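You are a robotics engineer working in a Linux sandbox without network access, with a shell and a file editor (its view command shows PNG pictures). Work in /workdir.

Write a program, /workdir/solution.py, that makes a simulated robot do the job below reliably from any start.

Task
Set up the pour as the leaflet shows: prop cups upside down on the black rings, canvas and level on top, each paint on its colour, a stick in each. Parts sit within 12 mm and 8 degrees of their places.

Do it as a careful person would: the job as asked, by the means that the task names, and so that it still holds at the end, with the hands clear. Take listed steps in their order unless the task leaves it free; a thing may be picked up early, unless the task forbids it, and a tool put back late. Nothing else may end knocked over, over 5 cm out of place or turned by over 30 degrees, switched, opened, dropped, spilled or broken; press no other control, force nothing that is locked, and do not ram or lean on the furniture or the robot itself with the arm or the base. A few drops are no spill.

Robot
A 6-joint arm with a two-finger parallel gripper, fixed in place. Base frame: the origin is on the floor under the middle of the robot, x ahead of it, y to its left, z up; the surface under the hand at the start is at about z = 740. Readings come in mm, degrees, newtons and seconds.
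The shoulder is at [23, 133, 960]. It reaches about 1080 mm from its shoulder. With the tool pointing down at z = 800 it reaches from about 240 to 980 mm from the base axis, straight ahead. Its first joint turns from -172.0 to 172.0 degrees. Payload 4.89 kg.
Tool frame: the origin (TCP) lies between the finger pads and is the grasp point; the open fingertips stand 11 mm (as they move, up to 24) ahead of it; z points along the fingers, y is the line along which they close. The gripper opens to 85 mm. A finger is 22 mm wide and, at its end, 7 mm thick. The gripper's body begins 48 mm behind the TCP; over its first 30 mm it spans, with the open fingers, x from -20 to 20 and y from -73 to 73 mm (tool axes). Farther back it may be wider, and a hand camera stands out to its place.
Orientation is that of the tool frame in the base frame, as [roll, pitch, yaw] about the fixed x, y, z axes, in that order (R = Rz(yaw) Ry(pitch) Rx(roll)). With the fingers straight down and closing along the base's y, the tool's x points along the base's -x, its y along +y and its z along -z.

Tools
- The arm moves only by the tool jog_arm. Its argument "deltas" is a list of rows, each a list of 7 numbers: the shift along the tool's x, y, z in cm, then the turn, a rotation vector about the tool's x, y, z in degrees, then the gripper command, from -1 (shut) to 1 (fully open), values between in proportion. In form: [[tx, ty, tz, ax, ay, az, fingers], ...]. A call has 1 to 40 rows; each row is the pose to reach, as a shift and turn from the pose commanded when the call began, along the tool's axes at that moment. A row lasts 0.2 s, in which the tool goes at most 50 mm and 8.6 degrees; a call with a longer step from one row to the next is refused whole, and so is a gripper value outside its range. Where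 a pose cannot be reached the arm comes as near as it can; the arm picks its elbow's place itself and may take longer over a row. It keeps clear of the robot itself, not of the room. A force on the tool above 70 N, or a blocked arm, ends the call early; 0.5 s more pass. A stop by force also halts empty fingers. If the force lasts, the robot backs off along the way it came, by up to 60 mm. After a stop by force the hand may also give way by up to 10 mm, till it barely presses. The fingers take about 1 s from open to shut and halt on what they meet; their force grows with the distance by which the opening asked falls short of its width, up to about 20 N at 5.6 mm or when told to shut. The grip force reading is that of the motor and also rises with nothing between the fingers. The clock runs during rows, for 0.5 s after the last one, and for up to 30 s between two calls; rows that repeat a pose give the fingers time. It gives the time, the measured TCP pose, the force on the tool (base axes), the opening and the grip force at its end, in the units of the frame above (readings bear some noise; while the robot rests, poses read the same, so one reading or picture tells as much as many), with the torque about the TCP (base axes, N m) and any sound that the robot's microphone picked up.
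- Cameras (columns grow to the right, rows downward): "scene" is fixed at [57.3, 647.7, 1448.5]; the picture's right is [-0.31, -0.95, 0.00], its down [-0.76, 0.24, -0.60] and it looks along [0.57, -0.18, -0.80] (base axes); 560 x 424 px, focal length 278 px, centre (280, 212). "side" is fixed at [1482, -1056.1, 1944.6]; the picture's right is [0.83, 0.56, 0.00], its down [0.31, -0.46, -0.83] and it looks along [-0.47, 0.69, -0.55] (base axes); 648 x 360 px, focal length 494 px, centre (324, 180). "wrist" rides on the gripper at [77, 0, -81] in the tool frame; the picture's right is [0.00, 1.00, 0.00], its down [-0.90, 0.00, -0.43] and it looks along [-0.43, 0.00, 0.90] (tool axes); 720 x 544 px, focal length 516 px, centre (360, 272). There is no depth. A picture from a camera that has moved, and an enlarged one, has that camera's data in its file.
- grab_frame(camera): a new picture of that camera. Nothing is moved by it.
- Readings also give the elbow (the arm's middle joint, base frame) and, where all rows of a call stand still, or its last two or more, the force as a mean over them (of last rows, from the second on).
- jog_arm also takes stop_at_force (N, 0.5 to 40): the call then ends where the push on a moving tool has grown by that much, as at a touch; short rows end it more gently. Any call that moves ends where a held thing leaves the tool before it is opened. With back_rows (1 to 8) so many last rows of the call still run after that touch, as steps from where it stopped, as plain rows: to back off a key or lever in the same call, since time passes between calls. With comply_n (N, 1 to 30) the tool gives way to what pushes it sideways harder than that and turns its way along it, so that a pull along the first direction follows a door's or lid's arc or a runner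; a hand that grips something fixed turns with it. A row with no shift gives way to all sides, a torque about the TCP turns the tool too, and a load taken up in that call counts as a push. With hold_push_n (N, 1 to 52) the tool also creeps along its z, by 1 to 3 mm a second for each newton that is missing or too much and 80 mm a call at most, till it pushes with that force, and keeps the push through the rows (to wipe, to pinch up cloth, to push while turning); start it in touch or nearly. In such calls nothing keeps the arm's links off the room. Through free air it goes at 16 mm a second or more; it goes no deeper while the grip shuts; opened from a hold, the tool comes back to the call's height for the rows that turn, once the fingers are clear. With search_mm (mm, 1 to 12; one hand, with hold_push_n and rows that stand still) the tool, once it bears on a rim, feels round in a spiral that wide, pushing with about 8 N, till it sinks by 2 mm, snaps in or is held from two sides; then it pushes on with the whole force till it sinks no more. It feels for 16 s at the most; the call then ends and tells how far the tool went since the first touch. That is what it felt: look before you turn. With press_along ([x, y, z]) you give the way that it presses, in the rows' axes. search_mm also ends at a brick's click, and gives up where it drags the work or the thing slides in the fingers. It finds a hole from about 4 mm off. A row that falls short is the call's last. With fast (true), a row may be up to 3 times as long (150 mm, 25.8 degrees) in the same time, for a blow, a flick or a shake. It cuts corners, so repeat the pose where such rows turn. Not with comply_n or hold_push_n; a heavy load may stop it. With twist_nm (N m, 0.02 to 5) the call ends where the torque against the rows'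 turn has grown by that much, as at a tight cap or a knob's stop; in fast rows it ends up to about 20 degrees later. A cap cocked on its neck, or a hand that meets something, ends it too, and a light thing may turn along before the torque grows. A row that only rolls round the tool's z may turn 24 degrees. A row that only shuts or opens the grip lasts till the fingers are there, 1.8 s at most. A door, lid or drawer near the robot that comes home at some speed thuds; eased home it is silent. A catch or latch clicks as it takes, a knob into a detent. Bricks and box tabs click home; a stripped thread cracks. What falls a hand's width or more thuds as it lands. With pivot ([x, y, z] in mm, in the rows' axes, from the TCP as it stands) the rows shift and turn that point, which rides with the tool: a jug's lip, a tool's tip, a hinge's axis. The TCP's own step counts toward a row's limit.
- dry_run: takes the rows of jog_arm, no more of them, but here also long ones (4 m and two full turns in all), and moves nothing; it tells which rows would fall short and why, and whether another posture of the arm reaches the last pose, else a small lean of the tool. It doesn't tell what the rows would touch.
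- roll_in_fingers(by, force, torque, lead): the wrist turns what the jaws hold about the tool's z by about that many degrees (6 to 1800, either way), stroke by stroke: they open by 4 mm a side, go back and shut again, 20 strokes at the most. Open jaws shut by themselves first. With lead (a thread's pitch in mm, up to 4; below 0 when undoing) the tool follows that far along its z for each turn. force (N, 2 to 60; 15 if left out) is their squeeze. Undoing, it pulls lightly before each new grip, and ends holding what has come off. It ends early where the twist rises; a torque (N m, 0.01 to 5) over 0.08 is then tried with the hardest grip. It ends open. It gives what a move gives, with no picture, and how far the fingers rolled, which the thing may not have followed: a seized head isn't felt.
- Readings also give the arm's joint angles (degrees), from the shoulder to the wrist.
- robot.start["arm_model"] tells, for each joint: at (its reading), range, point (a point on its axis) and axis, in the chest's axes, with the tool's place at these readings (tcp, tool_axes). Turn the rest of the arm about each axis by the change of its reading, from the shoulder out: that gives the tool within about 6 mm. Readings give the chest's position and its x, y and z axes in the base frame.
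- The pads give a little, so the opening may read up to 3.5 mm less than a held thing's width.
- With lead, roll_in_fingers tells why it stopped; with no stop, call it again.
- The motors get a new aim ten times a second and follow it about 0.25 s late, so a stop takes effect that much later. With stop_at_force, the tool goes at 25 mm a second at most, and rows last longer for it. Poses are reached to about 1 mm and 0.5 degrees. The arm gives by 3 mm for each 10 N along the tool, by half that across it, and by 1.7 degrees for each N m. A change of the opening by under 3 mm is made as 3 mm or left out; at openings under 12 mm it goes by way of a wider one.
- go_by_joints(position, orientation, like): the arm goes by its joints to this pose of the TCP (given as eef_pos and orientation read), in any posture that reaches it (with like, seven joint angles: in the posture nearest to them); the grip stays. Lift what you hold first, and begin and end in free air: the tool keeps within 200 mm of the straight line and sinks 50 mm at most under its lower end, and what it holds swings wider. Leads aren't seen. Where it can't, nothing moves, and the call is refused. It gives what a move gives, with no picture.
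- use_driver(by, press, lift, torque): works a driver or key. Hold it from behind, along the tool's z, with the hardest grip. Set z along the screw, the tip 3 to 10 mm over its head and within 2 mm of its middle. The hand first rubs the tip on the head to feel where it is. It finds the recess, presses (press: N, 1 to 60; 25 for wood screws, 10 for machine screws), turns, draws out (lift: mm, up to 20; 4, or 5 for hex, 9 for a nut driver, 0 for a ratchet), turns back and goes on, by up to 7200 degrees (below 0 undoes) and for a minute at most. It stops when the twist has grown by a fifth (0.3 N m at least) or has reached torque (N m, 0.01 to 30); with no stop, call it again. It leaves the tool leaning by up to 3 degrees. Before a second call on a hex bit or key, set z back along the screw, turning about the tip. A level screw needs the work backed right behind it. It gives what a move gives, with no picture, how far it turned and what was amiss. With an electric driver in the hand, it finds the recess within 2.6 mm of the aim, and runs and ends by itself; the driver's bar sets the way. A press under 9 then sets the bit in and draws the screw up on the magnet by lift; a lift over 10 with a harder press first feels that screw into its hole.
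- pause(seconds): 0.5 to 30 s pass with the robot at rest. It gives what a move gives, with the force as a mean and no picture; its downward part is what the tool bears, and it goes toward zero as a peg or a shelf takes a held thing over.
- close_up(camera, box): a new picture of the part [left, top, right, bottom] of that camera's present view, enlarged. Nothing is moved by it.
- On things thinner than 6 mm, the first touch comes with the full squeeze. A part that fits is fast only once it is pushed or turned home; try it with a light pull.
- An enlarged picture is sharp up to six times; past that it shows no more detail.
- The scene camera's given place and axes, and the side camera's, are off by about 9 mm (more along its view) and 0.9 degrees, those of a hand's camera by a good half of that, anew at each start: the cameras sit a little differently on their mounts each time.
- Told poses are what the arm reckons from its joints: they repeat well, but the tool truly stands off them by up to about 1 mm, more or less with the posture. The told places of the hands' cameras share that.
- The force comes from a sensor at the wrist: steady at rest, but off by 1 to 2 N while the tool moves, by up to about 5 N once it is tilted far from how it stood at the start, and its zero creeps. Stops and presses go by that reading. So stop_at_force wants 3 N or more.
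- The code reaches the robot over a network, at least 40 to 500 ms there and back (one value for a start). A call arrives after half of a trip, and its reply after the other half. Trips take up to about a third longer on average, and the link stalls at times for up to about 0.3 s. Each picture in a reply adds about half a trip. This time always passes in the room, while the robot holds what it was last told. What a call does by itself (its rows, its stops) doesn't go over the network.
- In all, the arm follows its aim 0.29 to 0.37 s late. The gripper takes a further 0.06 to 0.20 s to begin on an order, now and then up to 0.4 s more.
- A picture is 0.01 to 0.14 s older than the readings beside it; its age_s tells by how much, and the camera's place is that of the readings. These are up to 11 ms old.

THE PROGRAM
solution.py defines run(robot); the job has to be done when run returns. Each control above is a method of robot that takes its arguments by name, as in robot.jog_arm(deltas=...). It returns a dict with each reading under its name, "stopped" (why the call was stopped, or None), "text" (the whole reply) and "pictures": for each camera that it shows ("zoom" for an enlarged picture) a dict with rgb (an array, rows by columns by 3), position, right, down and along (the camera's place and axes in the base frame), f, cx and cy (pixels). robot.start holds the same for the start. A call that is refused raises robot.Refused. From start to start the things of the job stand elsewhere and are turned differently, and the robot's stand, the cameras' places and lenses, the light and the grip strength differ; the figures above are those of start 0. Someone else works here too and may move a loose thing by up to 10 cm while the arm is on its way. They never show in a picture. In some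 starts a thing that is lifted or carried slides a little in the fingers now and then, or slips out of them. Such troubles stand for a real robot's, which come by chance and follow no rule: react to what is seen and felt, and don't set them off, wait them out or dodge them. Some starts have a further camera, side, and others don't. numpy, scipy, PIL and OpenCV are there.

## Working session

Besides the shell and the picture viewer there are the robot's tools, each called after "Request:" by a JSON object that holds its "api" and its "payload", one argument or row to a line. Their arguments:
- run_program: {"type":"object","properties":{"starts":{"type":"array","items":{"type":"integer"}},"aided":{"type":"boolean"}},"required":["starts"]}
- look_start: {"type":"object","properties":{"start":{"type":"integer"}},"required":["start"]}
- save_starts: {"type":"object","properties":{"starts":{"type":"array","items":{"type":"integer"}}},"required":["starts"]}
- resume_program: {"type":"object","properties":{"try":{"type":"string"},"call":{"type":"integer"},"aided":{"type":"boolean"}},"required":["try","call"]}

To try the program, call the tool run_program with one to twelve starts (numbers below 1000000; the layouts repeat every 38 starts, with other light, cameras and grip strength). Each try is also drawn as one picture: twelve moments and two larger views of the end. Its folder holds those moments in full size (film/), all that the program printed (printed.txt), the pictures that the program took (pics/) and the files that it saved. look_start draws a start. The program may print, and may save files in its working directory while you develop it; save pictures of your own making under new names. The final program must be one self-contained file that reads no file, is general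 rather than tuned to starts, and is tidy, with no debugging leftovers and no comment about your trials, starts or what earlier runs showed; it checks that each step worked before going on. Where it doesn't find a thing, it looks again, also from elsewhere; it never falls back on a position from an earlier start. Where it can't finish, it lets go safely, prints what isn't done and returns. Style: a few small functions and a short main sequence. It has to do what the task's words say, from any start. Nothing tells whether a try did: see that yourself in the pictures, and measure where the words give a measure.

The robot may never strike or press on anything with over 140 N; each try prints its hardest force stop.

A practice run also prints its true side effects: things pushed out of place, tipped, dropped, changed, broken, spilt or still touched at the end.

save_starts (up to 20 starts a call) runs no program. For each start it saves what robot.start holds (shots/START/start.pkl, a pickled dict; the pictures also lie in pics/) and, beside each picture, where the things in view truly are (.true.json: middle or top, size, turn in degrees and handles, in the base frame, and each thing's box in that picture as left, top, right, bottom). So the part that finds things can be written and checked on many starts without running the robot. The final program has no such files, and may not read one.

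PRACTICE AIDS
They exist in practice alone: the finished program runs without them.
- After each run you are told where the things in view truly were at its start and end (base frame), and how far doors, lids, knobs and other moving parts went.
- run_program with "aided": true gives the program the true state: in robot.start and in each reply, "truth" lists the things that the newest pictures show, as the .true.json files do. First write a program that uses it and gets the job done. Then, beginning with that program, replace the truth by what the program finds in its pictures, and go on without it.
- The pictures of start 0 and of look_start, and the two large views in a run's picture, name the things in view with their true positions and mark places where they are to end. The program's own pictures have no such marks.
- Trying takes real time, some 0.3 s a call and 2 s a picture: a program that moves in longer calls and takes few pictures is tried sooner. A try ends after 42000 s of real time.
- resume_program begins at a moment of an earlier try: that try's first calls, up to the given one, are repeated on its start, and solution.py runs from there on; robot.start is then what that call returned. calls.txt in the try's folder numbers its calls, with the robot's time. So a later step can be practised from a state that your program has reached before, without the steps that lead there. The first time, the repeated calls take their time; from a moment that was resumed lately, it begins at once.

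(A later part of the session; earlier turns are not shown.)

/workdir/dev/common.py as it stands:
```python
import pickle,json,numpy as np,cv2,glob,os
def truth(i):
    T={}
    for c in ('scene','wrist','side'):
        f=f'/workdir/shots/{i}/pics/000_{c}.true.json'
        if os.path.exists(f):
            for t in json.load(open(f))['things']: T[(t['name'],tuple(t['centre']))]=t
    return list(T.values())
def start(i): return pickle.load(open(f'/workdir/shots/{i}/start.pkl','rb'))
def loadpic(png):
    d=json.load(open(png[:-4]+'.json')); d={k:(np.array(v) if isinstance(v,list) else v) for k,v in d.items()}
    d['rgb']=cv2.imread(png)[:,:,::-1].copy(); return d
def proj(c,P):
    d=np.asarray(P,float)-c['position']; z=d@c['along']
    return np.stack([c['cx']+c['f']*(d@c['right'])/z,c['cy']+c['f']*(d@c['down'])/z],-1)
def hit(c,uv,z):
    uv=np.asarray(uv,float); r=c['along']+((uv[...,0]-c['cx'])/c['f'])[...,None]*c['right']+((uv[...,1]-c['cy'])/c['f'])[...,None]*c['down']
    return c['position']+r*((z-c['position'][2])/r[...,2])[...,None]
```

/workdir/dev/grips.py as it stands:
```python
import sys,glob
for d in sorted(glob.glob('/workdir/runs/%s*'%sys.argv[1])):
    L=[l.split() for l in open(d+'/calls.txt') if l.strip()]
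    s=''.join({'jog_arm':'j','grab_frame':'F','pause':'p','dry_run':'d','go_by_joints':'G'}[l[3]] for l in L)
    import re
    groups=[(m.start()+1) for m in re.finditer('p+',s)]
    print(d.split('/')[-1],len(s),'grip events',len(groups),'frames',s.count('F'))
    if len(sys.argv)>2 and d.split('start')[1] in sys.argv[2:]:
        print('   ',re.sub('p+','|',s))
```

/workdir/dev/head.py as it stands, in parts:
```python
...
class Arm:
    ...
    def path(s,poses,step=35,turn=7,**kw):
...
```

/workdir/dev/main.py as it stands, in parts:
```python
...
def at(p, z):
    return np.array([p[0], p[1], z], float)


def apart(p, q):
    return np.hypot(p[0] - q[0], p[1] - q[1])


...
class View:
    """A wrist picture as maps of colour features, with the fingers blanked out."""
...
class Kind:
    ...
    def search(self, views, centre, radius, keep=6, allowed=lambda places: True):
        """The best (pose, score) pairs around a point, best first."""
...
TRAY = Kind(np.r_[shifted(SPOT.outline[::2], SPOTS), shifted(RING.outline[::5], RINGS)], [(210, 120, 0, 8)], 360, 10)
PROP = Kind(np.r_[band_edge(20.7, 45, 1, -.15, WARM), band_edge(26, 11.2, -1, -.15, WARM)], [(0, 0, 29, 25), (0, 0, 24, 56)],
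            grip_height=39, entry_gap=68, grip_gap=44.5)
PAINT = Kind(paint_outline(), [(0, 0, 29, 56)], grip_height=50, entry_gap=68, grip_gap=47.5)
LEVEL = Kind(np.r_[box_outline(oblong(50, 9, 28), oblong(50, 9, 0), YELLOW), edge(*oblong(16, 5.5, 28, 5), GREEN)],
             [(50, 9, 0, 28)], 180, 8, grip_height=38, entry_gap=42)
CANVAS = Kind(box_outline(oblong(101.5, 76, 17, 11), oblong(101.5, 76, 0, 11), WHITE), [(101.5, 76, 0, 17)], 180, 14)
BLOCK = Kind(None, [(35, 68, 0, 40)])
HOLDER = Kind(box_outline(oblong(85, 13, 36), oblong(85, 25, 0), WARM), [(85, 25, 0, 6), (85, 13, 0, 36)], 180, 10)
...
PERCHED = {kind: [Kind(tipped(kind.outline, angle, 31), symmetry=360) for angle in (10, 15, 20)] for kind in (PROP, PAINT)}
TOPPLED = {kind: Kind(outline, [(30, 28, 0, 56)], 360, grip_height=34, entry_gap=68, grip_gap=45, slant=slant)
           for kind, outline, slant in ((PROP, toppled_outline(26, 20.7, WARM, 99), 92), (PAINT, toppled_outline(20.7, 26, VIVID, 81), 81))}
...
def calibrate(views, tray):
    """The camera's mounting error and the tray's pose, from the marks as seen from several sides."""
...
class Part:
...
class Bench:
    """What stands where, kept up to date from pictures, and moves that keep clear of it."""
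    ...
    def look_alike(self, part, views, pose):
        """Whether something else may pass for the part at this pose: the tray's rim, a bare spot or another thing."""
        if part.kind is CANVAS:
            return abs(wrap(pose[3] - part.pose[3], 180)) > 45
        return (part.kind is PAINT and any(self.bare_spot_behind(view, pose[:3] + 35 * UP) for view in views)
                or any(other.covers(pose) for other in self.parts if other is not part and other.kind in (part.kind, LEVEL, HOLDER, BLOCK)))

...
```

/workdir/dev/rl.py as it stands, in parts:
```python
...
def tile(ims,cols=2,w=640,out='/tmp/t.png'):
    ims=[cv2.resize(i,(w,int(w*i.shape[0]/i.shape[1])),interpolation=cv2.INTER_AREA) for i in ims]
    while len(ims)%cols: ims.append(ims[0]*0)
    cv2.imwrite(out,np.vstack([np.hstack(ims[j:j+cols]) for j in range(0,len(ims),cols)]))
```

Request:
{"api": "run_program", "payload": {
  "starts": [191,192,193,194,195,196,197,198,199,200,201,202]
}}

```text
start 191: the program ran to its end; ended at 734 s after 324 calls; force stops 0; side effects: none; picture: runs/049_start191/film.png
truly, at the start (base frame, mm): marked pouring tray middle [469.0, 551.0, 746.0], turned -51.0 degrees; empty prop cup middle [509.0, 799.0, 768.0], turned -35.0 degrees; empty prop cup middle [252.0, 894.0, 768.0], turned -35.0 degrees; empty prop cup middle [335.0, 822.0, 768.0], turned -37.0 degrees; empty prop cup middle [330.0, 962.0, 768.0], turned -19.0 degrees; oblong blank canvas middle [226.0, 727.0, 788.0], turned -53.0 degrees; pocket level middle [630.0, 315.0, 754.0], turned -164.0 degrees; pink banded cup middle [764.0, 281.0, 768.0], turned -15.0 degrees; short stir stick middle [780.0, 397.0, 803.0], turned -49.0 degrees; blue banded cup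 middle [766.0, 548.0, 768.0], turned 171.0 degrees; short stir stick middle [807.0, 367.0, 803.0], turned -49.0 degrees; purple banded cup middle [962.0, 447.0, 768.0], turned 27.0 degrees; short stir stick middle [831.0, 339.0, 803.0], turned 131.0 degrees; teal banded cup middle [776.0, 172.0, 768.0], turned -45.0 degrees; short stir stick middle [857.0, 309.0, 803.0], turned 131.0 degrees; stick holder middle [819.0, 353.0, 758.0], turned -49.0 degrees
truly, at the end (base frame, mm): marked pouring tray middle [469.0, 551.0, 746.0], turned -51.0 degrees; empty prop cup middle [425.0, 518.0, 772.0], turned -42.0 degrees; empty prop cup middle [409.0, 719.0, 772.0], turned -50.0 degrees; empty prop cup middle [318.0, 648.0, 772.0], turned 8.0 degrees; empty prop cup middle [512.0, 589.0, 772.0], turned -41.0 degrees; oblong blank canvas middle [418.0, 618.0, 809.0], turned -51.0 degrees; pocket level middle [412.0, 621.0, 831.0], turned -52.0 degrees; pink banded cup middle [563.0, 518.0, 772.0], turned 0.0 degrees; short stir stick middle [495.0, 465.0, 794.0], turned 37.0 degrees; blue banded cup middle [611.0, 457.0, 772.0], turned -152.0 degrees; short stir stick middle [545.0, 401.0, 795.0], turned 40.0 degrees; purple banded cup middle [481.0, 454.0, 772.0], turned 51.0 degrees; short stir stick middle [576.0, 530.0, 794.0], turned 39.0 degrees; teal banded cup middle [532.0, 388.0, 772.0], turned -66.0 degrees; short stir stick middle [625.0, 468.0, 794.0], turned 40.0 degrees
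The pour is set up.

start 192: the program ran to its end; ended at 630 s after 246 calls; force stops 0; side effects: none; picture: runs/049_start192/film.png
truly, at the start (base frame, mm): marked pouring tray middle [464.0, 410.0, 746.0], turned -45.0 degrees; empty prop cup middle [476.0, 652.0, 768.0], turned -39.0 degrees; empty prop cup middle [268.0, 715.0, 768.0], turned -43.0 degrees; empty prop cup middle [432.0, 753.0, 768.0], turned -33.0 degrees; empty prop cup middle [338.0, 660.0, 768.0], turned -61.0 degrees; oblong blank canvas middle [209.0, 566.0, 788.0], turned -62.0 degrees; pocket level middle [627.0, 519.0, 754.0], turned -79.0 degrees; pink banded cup middle [714.0, 155.0, 768.0], turned 111.0 degrees; short stir stick middle [799.0, 284.0, 803.0], turned -46.0 degrees; blue banded cup middle [579.0, 114.0, 768.0], turned -109.0 degrees; short stir stick middle [827.0, 255.0, 803.0], turned -46.0 degrees; purple banded cup middle [764.0, 391.0, 768.0], turned -52.0 degrees; teal banded cup middle [926.0, 358.0, 768.0], turned 16.0 degrees; stick holder middle [840.0, 242.0, 758.0], turned -46.0 degrees
truly, at the end (base frame, mm): marked pouring tray middle [464.0, 410.0, 746.0], turned -45.0 degrees; empty prop cup middle [423.0, 372.0, 772.0], turned -46.0 degrees; empty prop cup middle [386.0, 570.0, 772.0], turned -44.0 degrees; empty prop cup middle [503.0, 452.0, 772.0], turned -47.0 degrees; empty prop cup middle [304.0, 488.0, 772.0], turned -8.0 degrees; oblong blank canvas middle [407.0, 470.0, 809.0], turned -44.0 degrees; pocket level middle [403.0, 470.0, 831.0], turned -45.0 degrees; pink banded cup middle [678.0, 218.0, 763.0], turned -179.0 degrees; short stir stick middle [799.0, 284.0, 803.0], turned -46.0 degrees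; blue banded cup middle [579.0, 114.0, 768.0], turned -109.0 degrees; purple banded cup middle [488.0, 314.0, 772.0], turned -34.0 degrees; teal banded cup middle [546.0, 257.0, 772.0], turned -36.0 degrees; stick holder middle [840.0, 242.0, 758.0], turned -46.0 degrees
Stopped because the paint cup cannot be approached. Not done: paints on their colours; a stick in each paint; last look.

start 193: the program ran to its end; ended at 732 s after 328 calls; force stops 0; side effects: none; picture: runs/049_start193/film.png
truly, at the start (base frame, mm): marked pouring tray middle [467.0, 388.0, 746.0], turned -50.0 degrees; empty prop cup middle [345.0, 661.0, 768.0], turned -64.0 degrees; empty prop cup middle [249.0, 764.0, 768.0], turned -64.0 degrees; empty prop cup middle [435.0, 695.0, 768.0], turned -36.0 degrees; empty prop cup middle [383.0, 774.0, 768.0], turned -31.0 degrees; oblong blank canvas middle [199.0, 593.0, 788.0], turned -53.0 degrees; pocket level middle [738.0, 384.0, 754.0], turned 114.0 degrees; pink banded cup middle [690.0, 64.0, 768.0], turned 175.0 degrees; short stir stick middle [763.0, 273.0, 803.0], turned -43.0 degrees; blue banded cup middle [799.0, 89.0, 768.0], turned 119.0 degrees; short stir stick middle [792.0, 246.0, 803.0], turned -43.0 degrees; purple banded cup middle [694.0, 206.0, 768.0], turned -97.0 degrees; teal banded cup middle [602.0, 120.0, 768.0], turned -120.0 degrees; canvas rest block middle [199.0, 593.0, 760.0], turned -53.0 degrees
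truly, at the end (base frame, mm): marked pouring tray middle [467.0, 388.0, 746.0], turned -50.0 degrees; empty prop cup middle [315.0, 480.0, 772.0], turned -73.0 degrees; empty prop cup middle [402.0, 554.0, 772.0], turned -86.0 degrees; empty prop cup middle [422.0, 353.0, 772.0], turned -51.0 degrees; empty prop cup middle [508.0, 427.0, 772.0], turned -55.0 degrees; oblong blank canvas middle [415.0, 453.0, 809.0], turned -49.0 degrees; pocket level middle [411.0, 453.0, 831.0], turned 130.0 degrees; pink banded cup middle [561.0, 356.0, 772.0], turned -164.0 degrees; short stir stick middle [496.0, 301.0, 795.0], turned 39.0 degrees; blue banded cup middle [613.0, 295.0, 772.0], turned 104.0 degrees; short stir stick middle [546.0, 240.0, 795.0], turned 41.0 degrees; purple banded cup middle [481.0, 290.0, 772.0], turned -83.0 degrees; short stir stick middle [576.0, 366.0, 795.0], turned 38.0 degrees; teal banded cup middle [533.0, 228.0, 772.0], turned -142.0 degrees; short stir stick middle [628.0, 305.0, 795.0], turned 40.0 degrees
The pour is set up.

start 194: the program ran to its end; ended at 845 s after 327 calls; force stops 0; side effects: none; picture: runs/049_start194/film.png
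truly, at the start (base frame, mm): marked pouring tray middle [513.0, 402.0, 746.0], turned -47.0 degrees; empty prop cup middle [476.0, 692.0, 768.0], turned -36.0 degrees; empty prop cup middle [346.0, 686.0, 768.0], turned -21.0 degrees; empty prop cup middle [419.0, 753.0, 768.0], turned -66.0 degrees; empty prop cup middle [362.0, 867.0, 768.0], turned -80.0 degrees; oblong blank canvas middle [261.0, 567.0, 788.0], turned -46.0 degrees; pocket level middle [883.0, 326.0, 754.0], turned -44.0 degrees; pink banded cup middle [761.0, 177.0, 768.0], turned -98.0 degrees; short stir stick middle [812.0, 291.0, 803.0], turned -43.0 degrees; blue banded cup middle [776.0, 444.0, 768.0], turned -41.0 degrees; short stir stick middle [841.0, 264.0, 803.0], turned -43.0 degrees; purple banded cup middle [808.0, 14.0, 768.0], turned -52.0 degrees; short stir stick middle [868.0, 239.0, 803.0], turned 137.0 degrees; teal banded cup middle [941.0, 364.0, 768.0], turned 150.0 degrees; short stir stick middle [898.0, 212.0, 803.0], turned 137.0 degrees; stick holder middle [855.0, 252.0, 758.0], turned -43.0 degrees
truly, at the end (base frame, mm): marked pouring tray middle [513.0, 402.0, 746.0], turned -47.0 degrees; empty prop cup middle [440.0, 563.0, 772.0], turned -74.0 degrees; empty prop cup middle [358.0, 485.0, 772.0], turned 32.0 degrees; empty prop cup middle [471.0, 363.0, 772.0], turned -82.0 degrees; empty prop cup middle [554.0, 442.0, 772.0], turned -103.0 degrees; oblong blank canvas middle [458.0, 463.0, 809.0], turned -46.0 degrees; pocket level middle [456.0, 464.0, 831.0], turned -47.0 degrees; pink banded cup middle [610.0, 375.0, 772.0], turned -75.0 degrees; short stir stick middle [548.0, 316.0, 795.0], turned 42.0 degrees; blue banded cup middle [664.0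, 318.0, 772.0], turned -77.0 degrees; short stir stick middle [600.0, 259.0, 795.0], turned 44.0 degrees; purple banded cup middle [535.0, 304.0, 772.0], turned -15.0 degrees; short stir stick middle [624.0, 387.0, 794.0], turned 43.0 degrees; teal banded cup middle [588.0, 246.0, 772.0], turned 120.0 degrees; short stir stick middle [678.0, 330.0, 795.0], turned 43.0 degrees
The pour is set up.

start 195: the program ran to its end; ended at 305 s after 97 calls; force stops 0; side effects: none; picture: runs/049_start195/film.png
truly, at the start (base frame, mm): marked pouring tray middle [430.0, 435.0, 746.0], turned -45.0 degrees; empty prop cup middle [439.0, 716.0, 768.0], turned -77.0 degrees; empty prop cup middle [270.0, 734.0, 768.0], turned -79.0 degrees; empty prop cup middle [359.0, 765.0, 768.0], turned -53.0 degrees; empty prop cup middle [386.0, 864.0, 768.0], turned -21.0 degrees; oblong blank canvas middle [189.0, 594.0, 788.0], turned -42.0 degrees; pocket level middle [617.0, 529.0, 754.0], turned 72.0 degrees; pink banded cup middle [670.0, 97.0, 768.0], turned 122.0 degrees; short stir stick middle [745.0, 261.0, 803.0], turned -39.0 degrees; blue banded cup middle [591.0, 160.0, 768.0], turned 164.0 degrees; short stir stick middle [776.0, 236.0, 803.0], turned -39.0 degrees; purple banded cup middle [698.0, 189.0, 768.0], turned -120.0 degrees; short stir stick middle [804.0, 213.0, 803.0], turned 141.0 degrees; teal banded cup middle [775.0, 57.0, 768.0], turned 148.0 degrees; short stir stick middle [835.0, 187.0, 803.0], turned 141.0 degrees
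truly, at the end (base frame, mm): marked pouring tray middle [430.0, 435.0, 746.0], turned -45.0 degrees; empty prop cup middle [377.0, 627.0, 777.0], turned -79.0 degrees; empty prop cup middle [272.0, 513.0, 772.0], turned -21.0 degrees; empty prop cup middle [359.0, 765.0, 768.0], turned -53.0 degrees; empty prop cup middle [386.0, 864.0, 768.0], turned -21.0 degrees; oblong blank canvas middle [173.0, 608.0, 788.0], turned -42.0 degrees; pocket level middle [617.0, 529.0, 754.0], turned 72.0 degrees; pink banded cup middle [670.0, 97.0, 768.0], turned 122.0 degrees; short stir stick middle [745.0, 261.0, 803.0], turned -39.0 degrees; blue banded cup middle [591.0, 160.0, 768.0], turned 164.0 degrees; short stir stick middle [776.0, 236.0, 803.0], turned -39.0 degrees; purple banded cup middle [698.0, 189.0, 768.0], turned -120.0 degrees; short stir stick middle [804.0, 213.0, 803.0], turned 141.0 degrees; teal banded cup middle [775.0, 57.0, 768.0], turned 148.0 degrees; short stir stick middle [835.0, 187.0, 803.0], turned 141.0 degrees; leaflet middle [683.0, 751.0, 873.0], turned -46.0 degrees
Stopped because the prop cup cannot be approached. Not done: props on the rings; canvas on the props; level on the canvas; paints on their colours; a stick in each paint; last look.

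start 196: the program ran to its end; ended at 787 s after 324 calls; force stops 0; side effects: none; picture: runs/049_start196/film.png
truly, at the start (base frame, mm): marked pouring tray middle [504.0, 372.0, 746.0], turned -41.0 degrees; empty prop cup middle [366.0, 627.0, 768.0], turned -49.0 degrees; empty prop cup middle [308.0, 681.0, 768.0], turned -47.0 degrees; empty prop cup middle [532.0, 697.0, 768.0], turned -17.0 degrees; empty prop cup middle [400.0, 820.0, 768.0], turned -66.0 degrees; oblong blank canvas middle [262.0, 530.0, 788.0], turned -37.0 degrees; pocket level middle [757.0, 455.0, 754.0], turned -21.0 degrees; pink banded cup middle [1006.0, 139.0, 768.0], turned 21.0 degrees; short stir stick middle [791.0, 239.0, 803.0], turned -44.0 degrees; blue banded cup middle [676.0, 132.0, 768.0], turned -151.0 degrees; short stir stick middle [820.0, 211.0, 803.0], turned -44.0 degrees; purple banded cup middle [732.0, 29.0, 768.0], turned -16.0 degrees; short stir stick middle [846.0, 185.0, 803.0], turned 136.0 degrees; teal banded cup middle [835.0, 315.0, 768.0], turned 178.0 degrees; short stir stick middle [875.0, 157.0, 803.0], turned 136.0 degrees; stick holder middle [833.0, 198.0, 758.0], turned -44.0 degrees
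truly, at the end (base frame, mm): marked pouring tray middle [504.0, 372.0, 746.0], turned -41.0 degrees; empty prop cup middle [340.0, 440.0, 772.0], turned -169.0 degrees; empty prop cup middle [415.0, 526.0, 772.0], turned -76.0 degrees; empty prop cup middle [465.0, 332.0, 772.0], turned -25.0 degrees; empty prop cup middle [539.0, 418.0, 772.0], turned -87.0 degrees; oblong blank canvas middle [443.0, 427.0, 809.0], turned -41.0 degrees; pocket level middle [441.0, 426.0, 831.0], turned -41.0 degrees; pink banded cup middle [602.0, 356.0, 772.0], turned 89.0 degrees; short stir stick middle [546.0, 292.0, 795.0], turned 48.0 degrees; blue banded cup middle [662.0, 302.0, 772.0], turned -159.0 degrees; short stir stick middle [606.0, 237.0, 794.0], turned 47.0 degrees; purple banded cup middle [534.0, 278.0, 772.0], turned 21.0 degrees; short stir stick middle [614.0, 370.0, 794.0], turned 49.0 degrees; teal banded cup middle [593.0, 224.0, 772.0], turned 157.0 degrees; short stir stick middle [675.0, 315.0, 795.0], turned 48.0 degrees; stick holder middle [833.0, 199.0, 758.0], turned -44.0 degrees
The pour is set up.

start 197: the program ran to its end; ended at 714 s after 325 calls; force stops 0; side effects: none; picture: runs/049_start197/film.png
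truly, at the start (base frame, mm): marked pouring tray middle [566.0, 506.0, 746.0], turned -47.0 degrees; empty prop cup middle [402.0, 716.0, 768.0], turned -57.0 degrees; empty prop cup middle [333.0, 781.0, 768.0], turned -48.0 degrees; empty prop cup middle [473.0, 820.0, 768.0], turned -18.0 degrees; empty prop cup middle [392.0, 891.0, 768.0], turned -35.0 degrees; oblong blank canvas middle [260.0, 658.0, 788.0], turned -35.0 degrees; pocket level middle [640.0, 661.0, 754.0], turned 128.0 degrees; pink banded cup middle [782.0, 124.0, 768.0], turned -1.0 degrees; short stir stick middle [840.0, 351.0, 803.0], turned -39.0 degrees; blue banded cup middle [899.0, 90.0, 768.0], turned 14.0 degrees; short stir stick middle [872.0, 326.0, 803.0], turned -39.0 degrees; purple banded cup middle [692.0, 222.0, 768.0], turned 120.0 degrees; short stir stick middle [900.0, 303.0, 803.0], turned 141.0 degrees; teal banded cup middle [977.0, 370.0, 768.0], turned -49.0 degrees; short stir stick middle [932.0, 278.0, 803.0], turned 141.0 degrees; stick holder middle [886.0, 314.0, 758.0], turned -39.0 degrees
truly, at the end (base frame, mm): marked pouring tray middle [566.0, 506.0, 746.0], turned -47.0 degrees; empty prop cup middle [410.0, 591.0, 772.0], turned -65.0 degrees; empty prop cup middle [494.0, 669.0, 772.0], turned -63.0 degrees; empty prop cup middle [522.0, 470.0, 772.0], turned -33.0 degrees; empty prop cup middle [606.0, 547.0, 772.0], turned -59.0 degrees; oblong blank canvas middle [510.0, 568.0, 809.0], turned -46.0 degrees; pocket level middle [507.0, 570.0, 831.0], turned 133.0 degrees; pink banded cup middle [661.0, 480.0, 772.0], turned 29.0 degrees; short stir stick middle [599.0, 421.0, 795.0], turned 45.0 degrees; blue banded cup middle [718.0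, 420.0, 772.0], turned 6.0 degrees; short stir stick middle [653.0, 361.0, 795.0], turned 44.0 degrees; purple banded cup middle [586.0, 409.0, 772.0], turned 136.0 degrees; short stir stick middle [674.0, 493.0, 795.0], turned 43.0 degrees; teal banded cup middle [640.0, 349.0, 772.0], turned 70.0 degrees; short stir stick middle [731.0, 432.0, 795.0], turned 44.0 degrees
The pour is set up.

start 198: the program ran to its end; ended at 818 s after 343 calls; force stops 0; side effects: none; picture: runs/049_start198/film.png
truly, at the start (base frame, mm): marked pouring tray middle [379.0, 406.0, 746.0], turned -49.0 degrees; empty prop cup middle [244.0, 689.0, 768.0], turned -63.0 degrees; empty prop cup middle [152.0, 770.0, 768.0], turned -48.0 degrees; empty prop cup middle [360.0, 738.0, 768.0], turned -43.0 degrees; empty prop cup middle [295.0, 816.0, 768.0], turned -75.0 degrees; oblong blank canvas middle [128.0, 575.0, 788.0], turned -68.0 degrees; pocket level middle [456.0, 650.0, 754.0], turned -22.0 degrees; pink banded cup middle [672.0, 243.0, 768.0], turned 108.0 degrees; short stir stick middle [663.0, 421.0, 803.0], turned -37.0 degrees; blue banded cup middle [596.0, 131.0, 768.0], turned -1.0 degrees; short stir stick middle [695.0, 397.0, 803.0], turned -37.0 degrees; purple banded cup middle [799.0, 269.0, 768.0], turned 26.0 degrees; short stir stick middle [724.0, 375.0, 803.0], turned 143.0 degrees; teal banded cup middle [790.0, 143.0, 768.0], turned 153.0 degrees; short stir stick middle [756.0, 351.0, 803.0], turned 143.0 degrees
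truly, at the end (base frame, mm): marked pouring tray middle [379.0, 406.0, 746.0], turned -49.0 degrees; empty prop cup middle [225.0, 496.0, 772.0], turned 21.0 degrees; empty prop cup middle [313.0, 571.0, 772.0], turned -73.0 degrees; empty prop cup middle [333.0, 370.0, 772.0], turned -57.0 degrees; empty prop cup middle [420.0, 445.0, 772.0], turned -97.0 degrees; oblong blank canvas middle [326.0, 467.0, 809.0], turned -48.0 degrees; pocket level middle [323.0, 470.0, 831.0], turned 131.0 degrees; pink banded cup middle [474.0, 375.0, 772.0], turned 121.0 degrees; short stir stick middle [408.0, 320.0, 795.0], turned 41.0 degrees; blue banded cup middle [525.0, 314.0, 772.0], turned -17.0 degrees; short stir stick middle [458.0, 260.0, 795.0], turned 43.0 degrees; purple banded cup middle [395.0, 308.0, 772.0], turned 48.0 degrees; short stir stick middle [487.0, 387.0, 795.0], turned 42.0 degrees; teal banded cup middle [446.0, 247.0, 772.0], turned 138.0 degrees; short stir stick middle [537.0, 328.0, 794.0], turned 43.0 degrees
The pour is set up.

start 199: the program ran to its end; ended at 807 s after 327 calls; force stops 0; side effects: none; picture: runs/049_start199/film.png
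truly, at the start (base frame, mm): marked pouring tray middle [530.0, 375.0, 746.0], turned -54.0 degrees; empty prop cup middle [357.0, 638.0, 768.0], turned -50.0 degrees; empty prop cup middle [317.0, 705.0, 768.0], turned -44.0 degrees; empty prop cup middle [527.0, 667.0, 768.0], turned -54.0 degrees; empty prop cup middle [405.0, 821.0, 768.0], turned -61.0 degrees; oblong blank canvas middle [246.0, 556.0, 788.0], turned -40.0 degrees; pocket level middle [834.0, 390.0, 754.0], turned 115.0 degrees; pink banded cup middle [767.0, 10.0, 768.0], turned 117.0 degrees; short stir stick middle [801.0, 250.0, 803.0], turned -45.0 degrees; blue banded cup middle [676.0, 91.0, 768.0], turned -66.0 degrees; purple banded cup middle [941.0, 290.0, 768.0], turned 99.0 degrees; short stir stick middle [855.0, 195.0, 803.0], turned 135.0 degrees; teal banded cup middle [842.0, 91.0, 768.0], turned 126.0 degrees; short stir stick middle [883.0, 166.0, 803.0], turned 135.0 degrees; canvas rest block middle [246.0, 556.0, 760.0], turned -40.0 degrees
truly, at the end (base frame, mm): marked pouring tray middle [530.0, 375.0, 746.0], turned -54.0 degrees; empty prop cup middle [387.0, 478.0, 772.0], turned -57.0 degrees; empty prop cup middle [478.0, 544.0, 772.0], turned -67.0 degrees; empty prop cup middle [485.0, 344.0, 772.0], turned -67.0 degrees; empty prop cup middle [575.0, 410.0, 772.0], turned -84.0 degrees; oblong blank canvas middle [482.0, 444.0, 809.0], turned -53.0 degrees; pocket level middle [480.0, 445.0, 831.0], turned 126.0 degrees; pink banded cup middle [622.0, 336.0, 772.0], turned 139.0 degrees; short stir stick middle [553.0, 286.0, 795.0], turned 34.0 degrees; blue banded cup middle [669.0, 271.0, 772.0], turned -87.0 degrees; short stir stick middle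 [600.0, 221.0, 795.0], turned 36.0 degrees; purple banded cup middle [538.0, 276.0, 772.0], turned 137.0 degrees; short stir stick middle [638.0, 346.0, 795.0], turned 35.0 degrees; teal banded cup middle [586.0, 210.0, 772.0], turned 112.0 degrees; short stir stick middle [685.0, 280.0, 794.0], turned 34.0 degrees
The pour is set up.

start 200: the program ran to its end; ended at 791 s after 327 calls; force stops 0; side effects: none; picture: runs/049_start200/film.png
truly, at the start (base frame, mm): marked pouring tray middle [478.0, 489.0, 746.0], turned -49.0 degrees; empty prop cup middle [353.0, 737.0, 768.0], turned -48.0 degrees; empty prop cup middle [262.0, 822.0, 768.0], turned -50.0 degrees; empty prop cup middle [520.0, 851.0, 768.0], turned -66.0 degrees; empty prop cup middle [386.0, 856.0, 768.0], turned -66.0 degrees; oblong blank canvas middle [217.0, 653.0, 788.0], turned -39.0 degrees; pocket level middle [752.0, 500.0, 754.0], turned 87.0 degrees; pink banded cup middle [682.0, 145.0, 768.0], turned 176.0 degrees; blue banded cup middle [611.0, 214.0, 768.0], turned 9.0 degrees; purple banded cup middle [921.0, 182.0, 768.0], turned -38.0 degrees; teal banded cup middle [791.0, 180.0, 768.0], turned 17.0 degrees; canvas rest block middle [217.0, 653.0, 760.0], turned -39.0 degrees
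truly, at the end (base frame, mm): marked pouring tray middle [478.0, 489.0, 746.0], turned -49.0 degrees; empty prop cup middle [324.0, 579.0, 772.0], turned -115.0 degrees; empty prop cup middle [409.0, 654.0, 772.0], turned -65.0 degrees; empty prop cup middle [518.0, 529.0, 772.0], turned -81.0 degrees; empty prop cup middle [432.0, 453.0, 772.0], turned -88.0 degrees; oblong blank canvas middle [424.0, 552.0, 809.0], turned -49.0 degrees; pocket level middle [423.0, 552.0, 831.0], turned 131.0 degrees; pink banded cup middle [572.0, 459.0, 772.0], turned -164.0 degrees; short stir stick middle [507.0, 403.0, 795.0], turned 41.0 degrees; blue banded cup middle [626.0, 401.0, 772.0], turned -12.0 degrees; short stir stick middle [561.0, 343.0, 795.0], turned 38.0 degrees; purple banded cup middle [494.0, 391.0, 772.0], turned -10.0 degrees; short stir stick middle [585.0, 471.0, 795.0], turned 42.0 degrees; teal banded cup middle [547.0, 332.0, 772.0], turned -4.0 degrees; short stir stick middle [638.0, 414.0, 795.0], turned 42.0 degrees
The pour is set up.

start 201: the program ran to its end; ended at 759 s after 356 calls; force stops 0; side effects: none; picture: runs/049_start201/film.png
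truly, at the start (base frame, mm): marked pouring tray middle [496.0, 520.0, 746.0], turned -43.0 degrees; empty prop cup middle [373.0, 781.0, 768.0], turned -36.0 degrees; empty prop cup middle [282.0, 873.0, 768.0], turned -33.0 degrees; empty prop cup middle [536.0, 788.0, 768.0], turned -64.0 degrees; empty prop cup middle [430.0, 866.0, 768.0], turned -75.0 degrees; oblong blank canvas middle [242.0, 699.0, 788.0], turned -38.0 degrees; pocket level middle [619.0, 708.0, 754.0], turned -171.0 degrees; pink banded cup middle [958.0, 401.0, 768.0], turned -39.0 degrees; short stir stick middle [763.0, 506.0, 803.0], turned -32.0 degrees; blue banded cup middle [859.0, 129.0, 768.0], turned 113.0 degrees; short stir stick middle [797.0, 485.0, 803.0], turned -32.0 degrees; purple banded cup middle [701.0, 194.0, 768.0], turned 91.0 degrees; short stir stick middle [829.0, 466.0, 803.0], turned 148.0 degrees; teal banded cup middle [765.0, 354.0, 768.0], turned 33.0 degrees; short stir stick middle [863.0, 444.0, 803.0], turned 148.0 degrees; stick holder middle [813.0, 475.0, 758.0], turned -32.0 degrees
truly, at the end (base frame, mm): marked pouring tray middle [496.0, 520.0, 746.0], turned -43.0 degrees; empty prop cup middle [335.0, 595.0, 772.0], turned -2.0 degrees; empty prop cup middle [415.0, 676.0, 772.0], turned -34.0 degrees; empty prop cup middle [458.0, 480.0, 772.0], turned -71.0 degrees; empty prop cup middle [536.0, 563.0, 772.0], turned -89.0 degrees; oblong blank canvas middle [436.0, 579.0, 809.0], turned -43.0 degrees; pocket level middle [433.0, 579.0, 831.0], turned -43.0 degrees; pink banded cup middle [594.0, 499.0, 772.0], turned 6.0 degrees; short stir stick middle [535.0, 435.0, 795.0], turned 47.0 degrees; blue banded cup middle [653.0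, 443.0, 772.0], turned 97.0 degrees; short stir stick middle [595.0, 379.0, 794.0], turned 44.0 degrees; purple banded cup middle [523.0, 423.0, 772.0], turned 122.0 degrees; short stir stick middle [607.0, 512.0, 794.0], turned 47.0 degrees; teal banded cup middle [582.0, 367.0, 772.0], turned 2.0 degrees; short stir stick middle [666.0, 455.0, 795.0], turned 46.0 degrees
The pour is set up.

start 202: the program ran to its end; ended at 711 s after 324 calls; force stops 0; side effects: none; picture: runs/049_start202/film.png
truly, at the start (base frame, mm): marked pouring tray middle [508.0, 417.0, 746.0], turned -42.0 degrees; empty prop cup middle [518.0, 699.0, 768.0], turned -35.0 degrees; empty prop cup middle [300.0, 778.0, 768.0], turned -61.0 degrees; empty prop cup middle [462.0, 791.0, 768.0], turned -13.0 degrees; empty prop cup middle [390.0, 732.0, 768.0], turned -23.0 degrees; oblong blank canvas middle [277.0, 571.0, 788.0], turned -47.0 degrees; pocket level middle [778.0, 453.0, 754.0], turned 11.0 degrees; pink banded cup middle [725.0, 135.0, 768.0], turned 1.0 degrees; short stir stick middle [814.0, 318.0, 803.0], turned -51.0 degrees; blue banded cup middle [759.0, 240.0, 768.0], turned 160.0 degrees; short stir stick middle [839.0, 287.0, 803.0], turned -51.0 degrees; purple banded cup middle [941.0, 319.0, 768.0], turned 109.0 degrees; short stir stick middle [862.0, 259.0, 803.0], turned 129.0 degrees; teal banded cup middle [823.0, 173.0, 768.0], turned -17.0 degrees; short stir stick middle [887.0, 227.0, 803.0], turned 129.0 degrees; canvas rest block middle [277.0, 571.0, 760.0], turned -47.0 degrees
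truly, at the end (base frame, mm): marked pouring tray middle [508.0, 417.0, 746.0], turned -42.0 degrees; empty prop cup middle [467.0, 376.0, 772.0], turned -42.0 degrees; empty prop cup middle [422.0, 572.0, 772.0], turned -91.0 degrees; empty prop cup middle [544.0, 460.0, 772.0], turned -28.0 degrees; empty prop cup middle [345.0, 488.0, 772.0], turned 45.0 degrees; oblong blank canvas middle [447.0, 473.0, 809.0], turned -41.0 degrees; pocket level middle [445.0, 474.0, 831.0], turned -43.0 degrees; pink banded cup middle [606.0, 400.0, 772.0], turned 32.0 degrees; short stir stick middle [548.0, 336.0, 795.0], turned 46.0 degrees; blue banded cup middle [664.0, 345.0, 772.0], turned 146.0 degrees; short stir stick middle [607.0, 282.0, 795.0], turned 48.0 degrees; purple banded cup middle [536.0, 322.0, 772.0], turned -156.0 degrees; short stir stick middle [618.0, 413.0, 794.0], turned 49.0 degrees; teal banded cup middle [595.0, 269.0, 772.0], turned -32.0 degrees; short stir stick middle [677.0, 358.0, 795.0], turned 49.0 degrees
The pour is set up.
```

```bash
cd /workdir; python dev/grips.py 049 192 195 198 201 | cut -c1-420; cd dev; python - <<'E'
from rl import *
ims=[]
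for s,k in ((192,8),(195,8)):
    fs=sorted(glob.glob('/workdir/runs/049_start%d/pics/*_wrist.png'%s))
    print([f[-13:-10] for f in fs[-16:]])
    ims+=[cv2.imread(f) for f in fs[-k:]]
tile(ims,4,350)
E
```

```text
049_start191 324 grip events 27 frames 53
049_start192 246 grip events 17 frames 46
    jjFjFjFjFjFjFjFjjFjFjjjjjjFjFjjFjjjj|jjjj|jjjFjFjjFjjjj|jjjj|jjjFjFjjFjjFjjjj|jjjj|jjjFjFjjFjjjj|jjjj|jjjFjFjFjGGdddjjjjj|jjjjjjjGGjFjFjjFjjj|jjjj|jjjFjFjFjjFjjjj|jjjj|jjjFjFjjFjjjj|jjjj|jjjFjFjjFjjjj|jjj|jjFjjFjjFjFjjFjjFjFjjFjj
049_start193 328 grip events 27 frames 54
049_start194 327 grip events 27 frames 54
049_start195 97 grip events 4 frames 28
    jjFjFjFjFjFjFjFjjFjFjjjjjjFjFjjFjjjj|jjjj|jjjFjFjjFjjjj|jj|jjFjjFjFjjFjFjjFjFjFjjFjFjjFjFjFjj
049_start196 324 grip events 27 frames 53
049_start197 325 grip events 27 frames 53
049_start198 343 grip events 29 frames 55
    jjFjFjFjFjFjFjFjjFjFjjjjjjFjFjjFjjjj|jj|jjFjjFjjjj|jjjj|jjjFjFjjFjjjj|jjjj|jjjFjFjjFjjjj|jjjj|jjjFjFjjFjjjj|jjjj|jjjFjFjFjGGdddjjjjj|jjjjjjjGGjFjFjjFjjj|jjjjj|jjjFjFjFjjFjjjj|jjjj|jjjFjFjjFjjjj|jjjj|jjjFjFjjFjjjj|jjjj|jjjFjFjjFjjjj|jjjj|jjjFjFjjFjjj|jjjjjj|jFjjFjjj|jjjjjj|jFjjFjjj|jjjjjj|jFjjFjjj|jjjjjj|jFjFjFFjj
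049_start199 327 grip events 27 frames 54
049_start200 327 grip events 27 frames 54
049_start201 356 grip events 31 frames 57
    jjFjFjFjFjFjFjFjjFjFjjjjjjFjFjjFjjjj|jjjj|jjjFjFjjFjjjj|jj|jjFjjFjjjj|jjjj|jjjFjFjjFjjjj|jjjj|jjjFjFjjFjjjj|jjjj|jjjFjFjFjGGdjjjjj|jjjjjjjGGjFjFjjFjjj|jjjj|jjjFjFjFjjFjjjj|jjjj|jjjFjFjjFjjjj|jjjj|jjjFjFjjFjjjj|jjjj|jjjFjFjjFjjjj|jj|jjFjjFjjjj|jjjj|jjjFjFjjFjjj|jjjjjj|jFjjFjjj|jjjjjj|jFjjFjjj|jjjjjj|jFjjFjjj|jjjjjj|jFjFjFFjj
049_start202 324 grip events 27 frames 53
['197', '200', '217', '220', '223', '240', '242', '246', '261', '264', '268', '270', '273', '277', '279', '282']
['062', '065', '068', '084', '088', '090', '094', '096', '100', '102', '105', '108', '111', '114', '117', '119']
```

View /tmp/t.png

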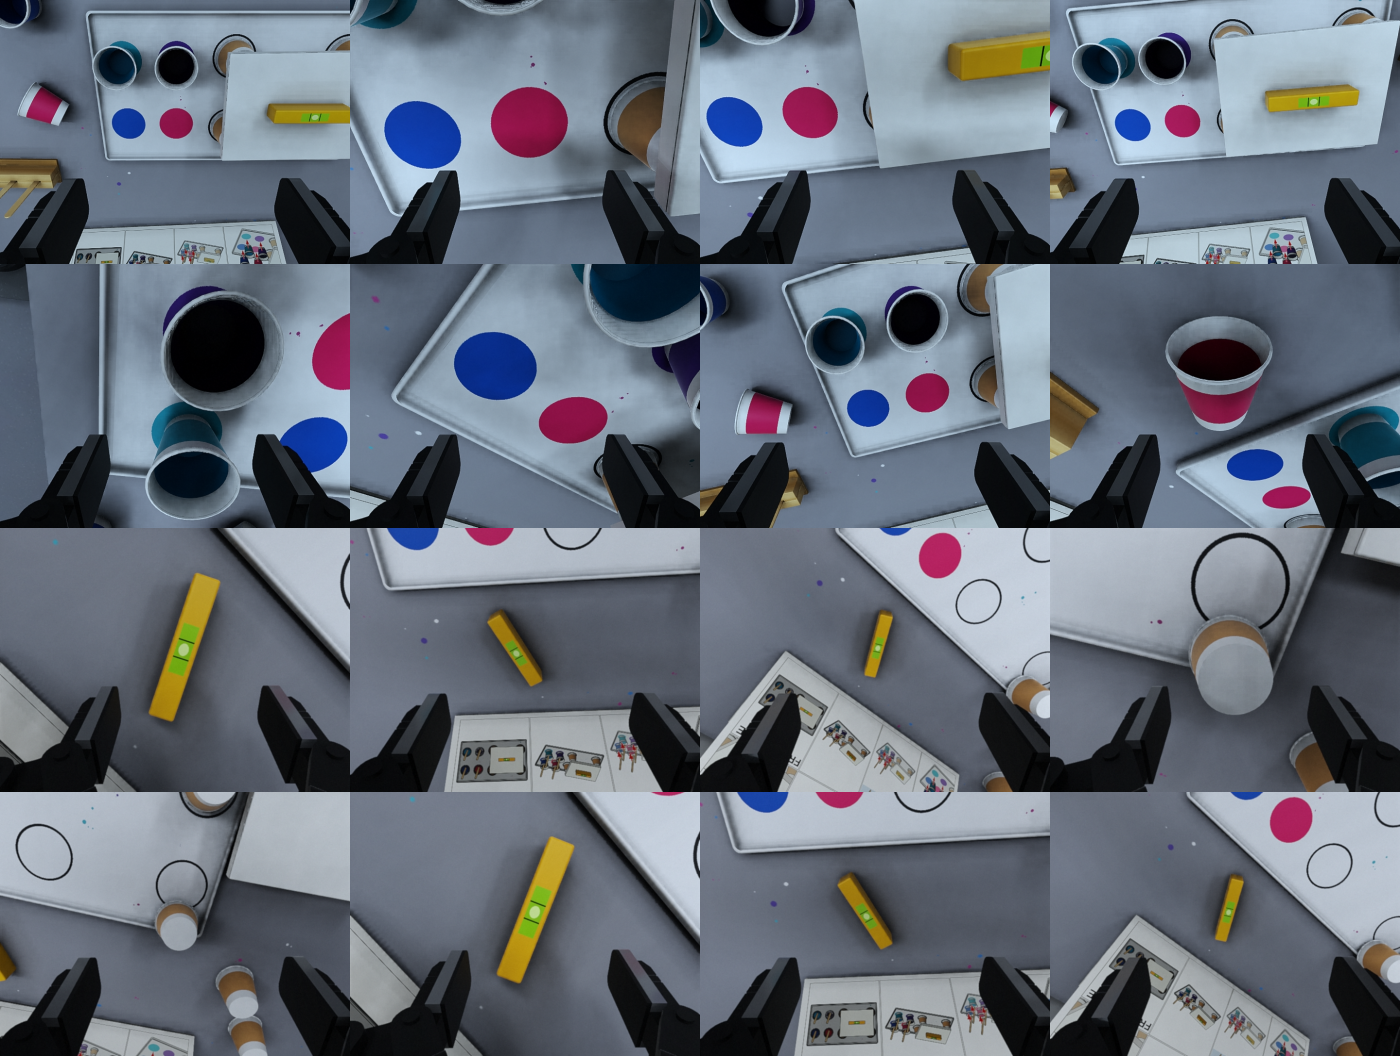

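```bash
cd /workdir/dev; cat > lost.py <<'E'
from rl import *
import pickle,os
def mk(n,k,x,y,z,yaw=0): return Part(n,k,np.array([x,y,z,yaw],float))
def setup(s):
    fs=sorted(f for f in glob.glob('/workdir/runs/049_start%d/pics/*_wrist.png'%s) if '/000_' not in f)
    b=Bench.__new__(Bench)
    if s==192:
        b.tray=mk('tray',TRAY,464,410,744,-45)
        P=[mk('prop',PROP,x,y,744) for x,y in ((423,372),(386,570),(503,452),(304,488))]+[mk('canvas',CANVAS,407,470,800,-44),mk('level',LEVEL,403,470,817,-45),mk('paint',PAINT,579,114,740),mk('paint',PAINT,488,314,744),mk('paint',PAINT,546,257,744),mk('holder',HOLDER,840,242,740,-46),mk('block',BLOCK,209,566,740,-62)]
        c=mk('lost',PAINT,561,388,744); true=(678,218); ns=('261','264','268','270','273','277','279','282')
    else:
        b.tray=mk('tray',TRAY,430,435,744,-45)
        P=[mk('prop',PROP,272,513,744),mk('prop',PROP,359,765,740),mk('prop',PROP,386,864,740),mk('canvas',CANVAS,173,608,780,-42),mk('level',LEVEL,617,529,740,72),mk('holder',HOLDER,790,224,740,-39),mk('block',BLOCK,189,594,740,-42)]+[mk('paint',PAINT,x,y,740) for x,y in ((670,97),(591,160),(698,189),(775,57))]
        c=mk('lost',PROP,365,615,744); true=(377,627); ns=('084','088','090','094','096','100','102','105','108','111')
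    b.parts=[b.tray]+P+[c]
    f='/tmp/mount%d.pkl'%s
    if not os.path.exists(f): pickle.dump(calibrate([View(loadpic(f),85,np.zeros(6)) for f in fs[:8]],b.tray.pose)[0],open(f,'wb'))
    b.mount=pickle.load(open(f,'rb')); V={}
    for n in ns:
        pic=loadpic([f for f in fs if n+'_wrist' in f][0]); V[n]=View(pic,85 if pic['position'][2]>990 else 68,b.mount)
    return b,c,true,V
if __name__=='__main__':
  for s in (192,195):
    b,c,true,V=setup(s); print(s,b.mount)
    for n,v in V.items():
        o=[]
        for name,forms in (('U',[c.kind]),('T',[TOPPLED[c.kind]]),('P',PERCHED[c.kind])):
            F=sorted([(sc,p) for f in forms for p,sc in f.search([v],at(true,744),330,12)],key=lambda t:-t[0])
            t=[sc for sc,p in F if apart(p,true)<25]; w=[(sc,p) for sc,p in F if apart(p,true)>=25 and not b.look_alike(c,[v],p)]
            o.append('%s true %s false %s'%(name,'%.2f'%t[0] if t else ' -  ','%.2f@%d,%d'%(w[0][0],*w[0][1][:2]) if w else '-'))
        print(n,'z%d'%v.eye[2],' | '.join(o),flush=True)
E
time python lost.py
```

```text
192 [-4.3  1.4  5.2 -0.  -0.5  0. ]
261 z1131 U true 0.17 false 0.22@866,442 | T true 0.51 false - | P true  -   false 0.26@636,214
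264 z912 U true  -   false 0.26@504,418 | T true  -   false - | P true  -   false 0.35@504,427
268 z985 U true  -   false 0.25@468,350 | T true  -   false - | P true  -   false 0.27@466,350
270 z1110 U true  -   false 0.24@740,301 | T true  -   false - | P true  -   false 0.28@516,293
273 z911 U true  -   false 0.23@568,324 | T true  -   false 0.43@594,329 | P true  -   false 0.23@512,284
277 z885 U true  -   false 0.16@518,294 | T true  -   false - | P true  -   false 0.25@521,290
279 z1037 U true 0.22 false 0.24@470,214 | T true 0.53 false - | P true  -   false 0.28@568,141
282 z884 U true 0.18 false 0.24@644,259 | T true 0.38 false 0.27@627,295 | P true 0.30 false 0.34@602,292
195 [-7.3  5.7  0.6  0.5  0.  -0.3]
084 z1137 U true 0.23 false 0.16@660,805 | T true  -   false 0.34@579,503 | P true  -   false 0.20@593,506
088 z913 U true 0.29 false 0.08@408,597 | T true 0.28 false 0.22@356,602 | P true 0.37 false -
090 z1043 U true 0.28 false 0.17@612,587 | T true 0.26 false 0.29@605,545 | P true  -   false -
094 z915 U true 0.27 false 0.06@410,597 | T true 0.24 false 0.20@363,592 | P true 0.30 false 0.06@400,591
096 z1044 U true 0.22 false 0.12@605,591 | T true 0.22 false 0.28@612,550 | P true  -   false -
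100 z933 U true  -   false 0.09@599,465 | T true  -   false 0.24@622,496 | P true  -   false 0.20@605,552
102 z1040 U true  -   false 0.13@619,492 | T true  -   false 0.28@592,495 | P true  -   false 0.23@620,491
105 z1103 U true 0.31 false 0.13@610,785 | T true 0.31 false 0.27@593,492 | P true 0.52 false -
108 z913 U true 0.24 false 0.07@397,728 | T true 0.23 false - | P true 0.29 false -
111 z1044 U true 0.26 false 0.13@349,858 | T true 0.22 false 0.31@612,551 | P true  -   false -
real	1m37.532s
user	1m29.562s
sys	0m1.360s
```

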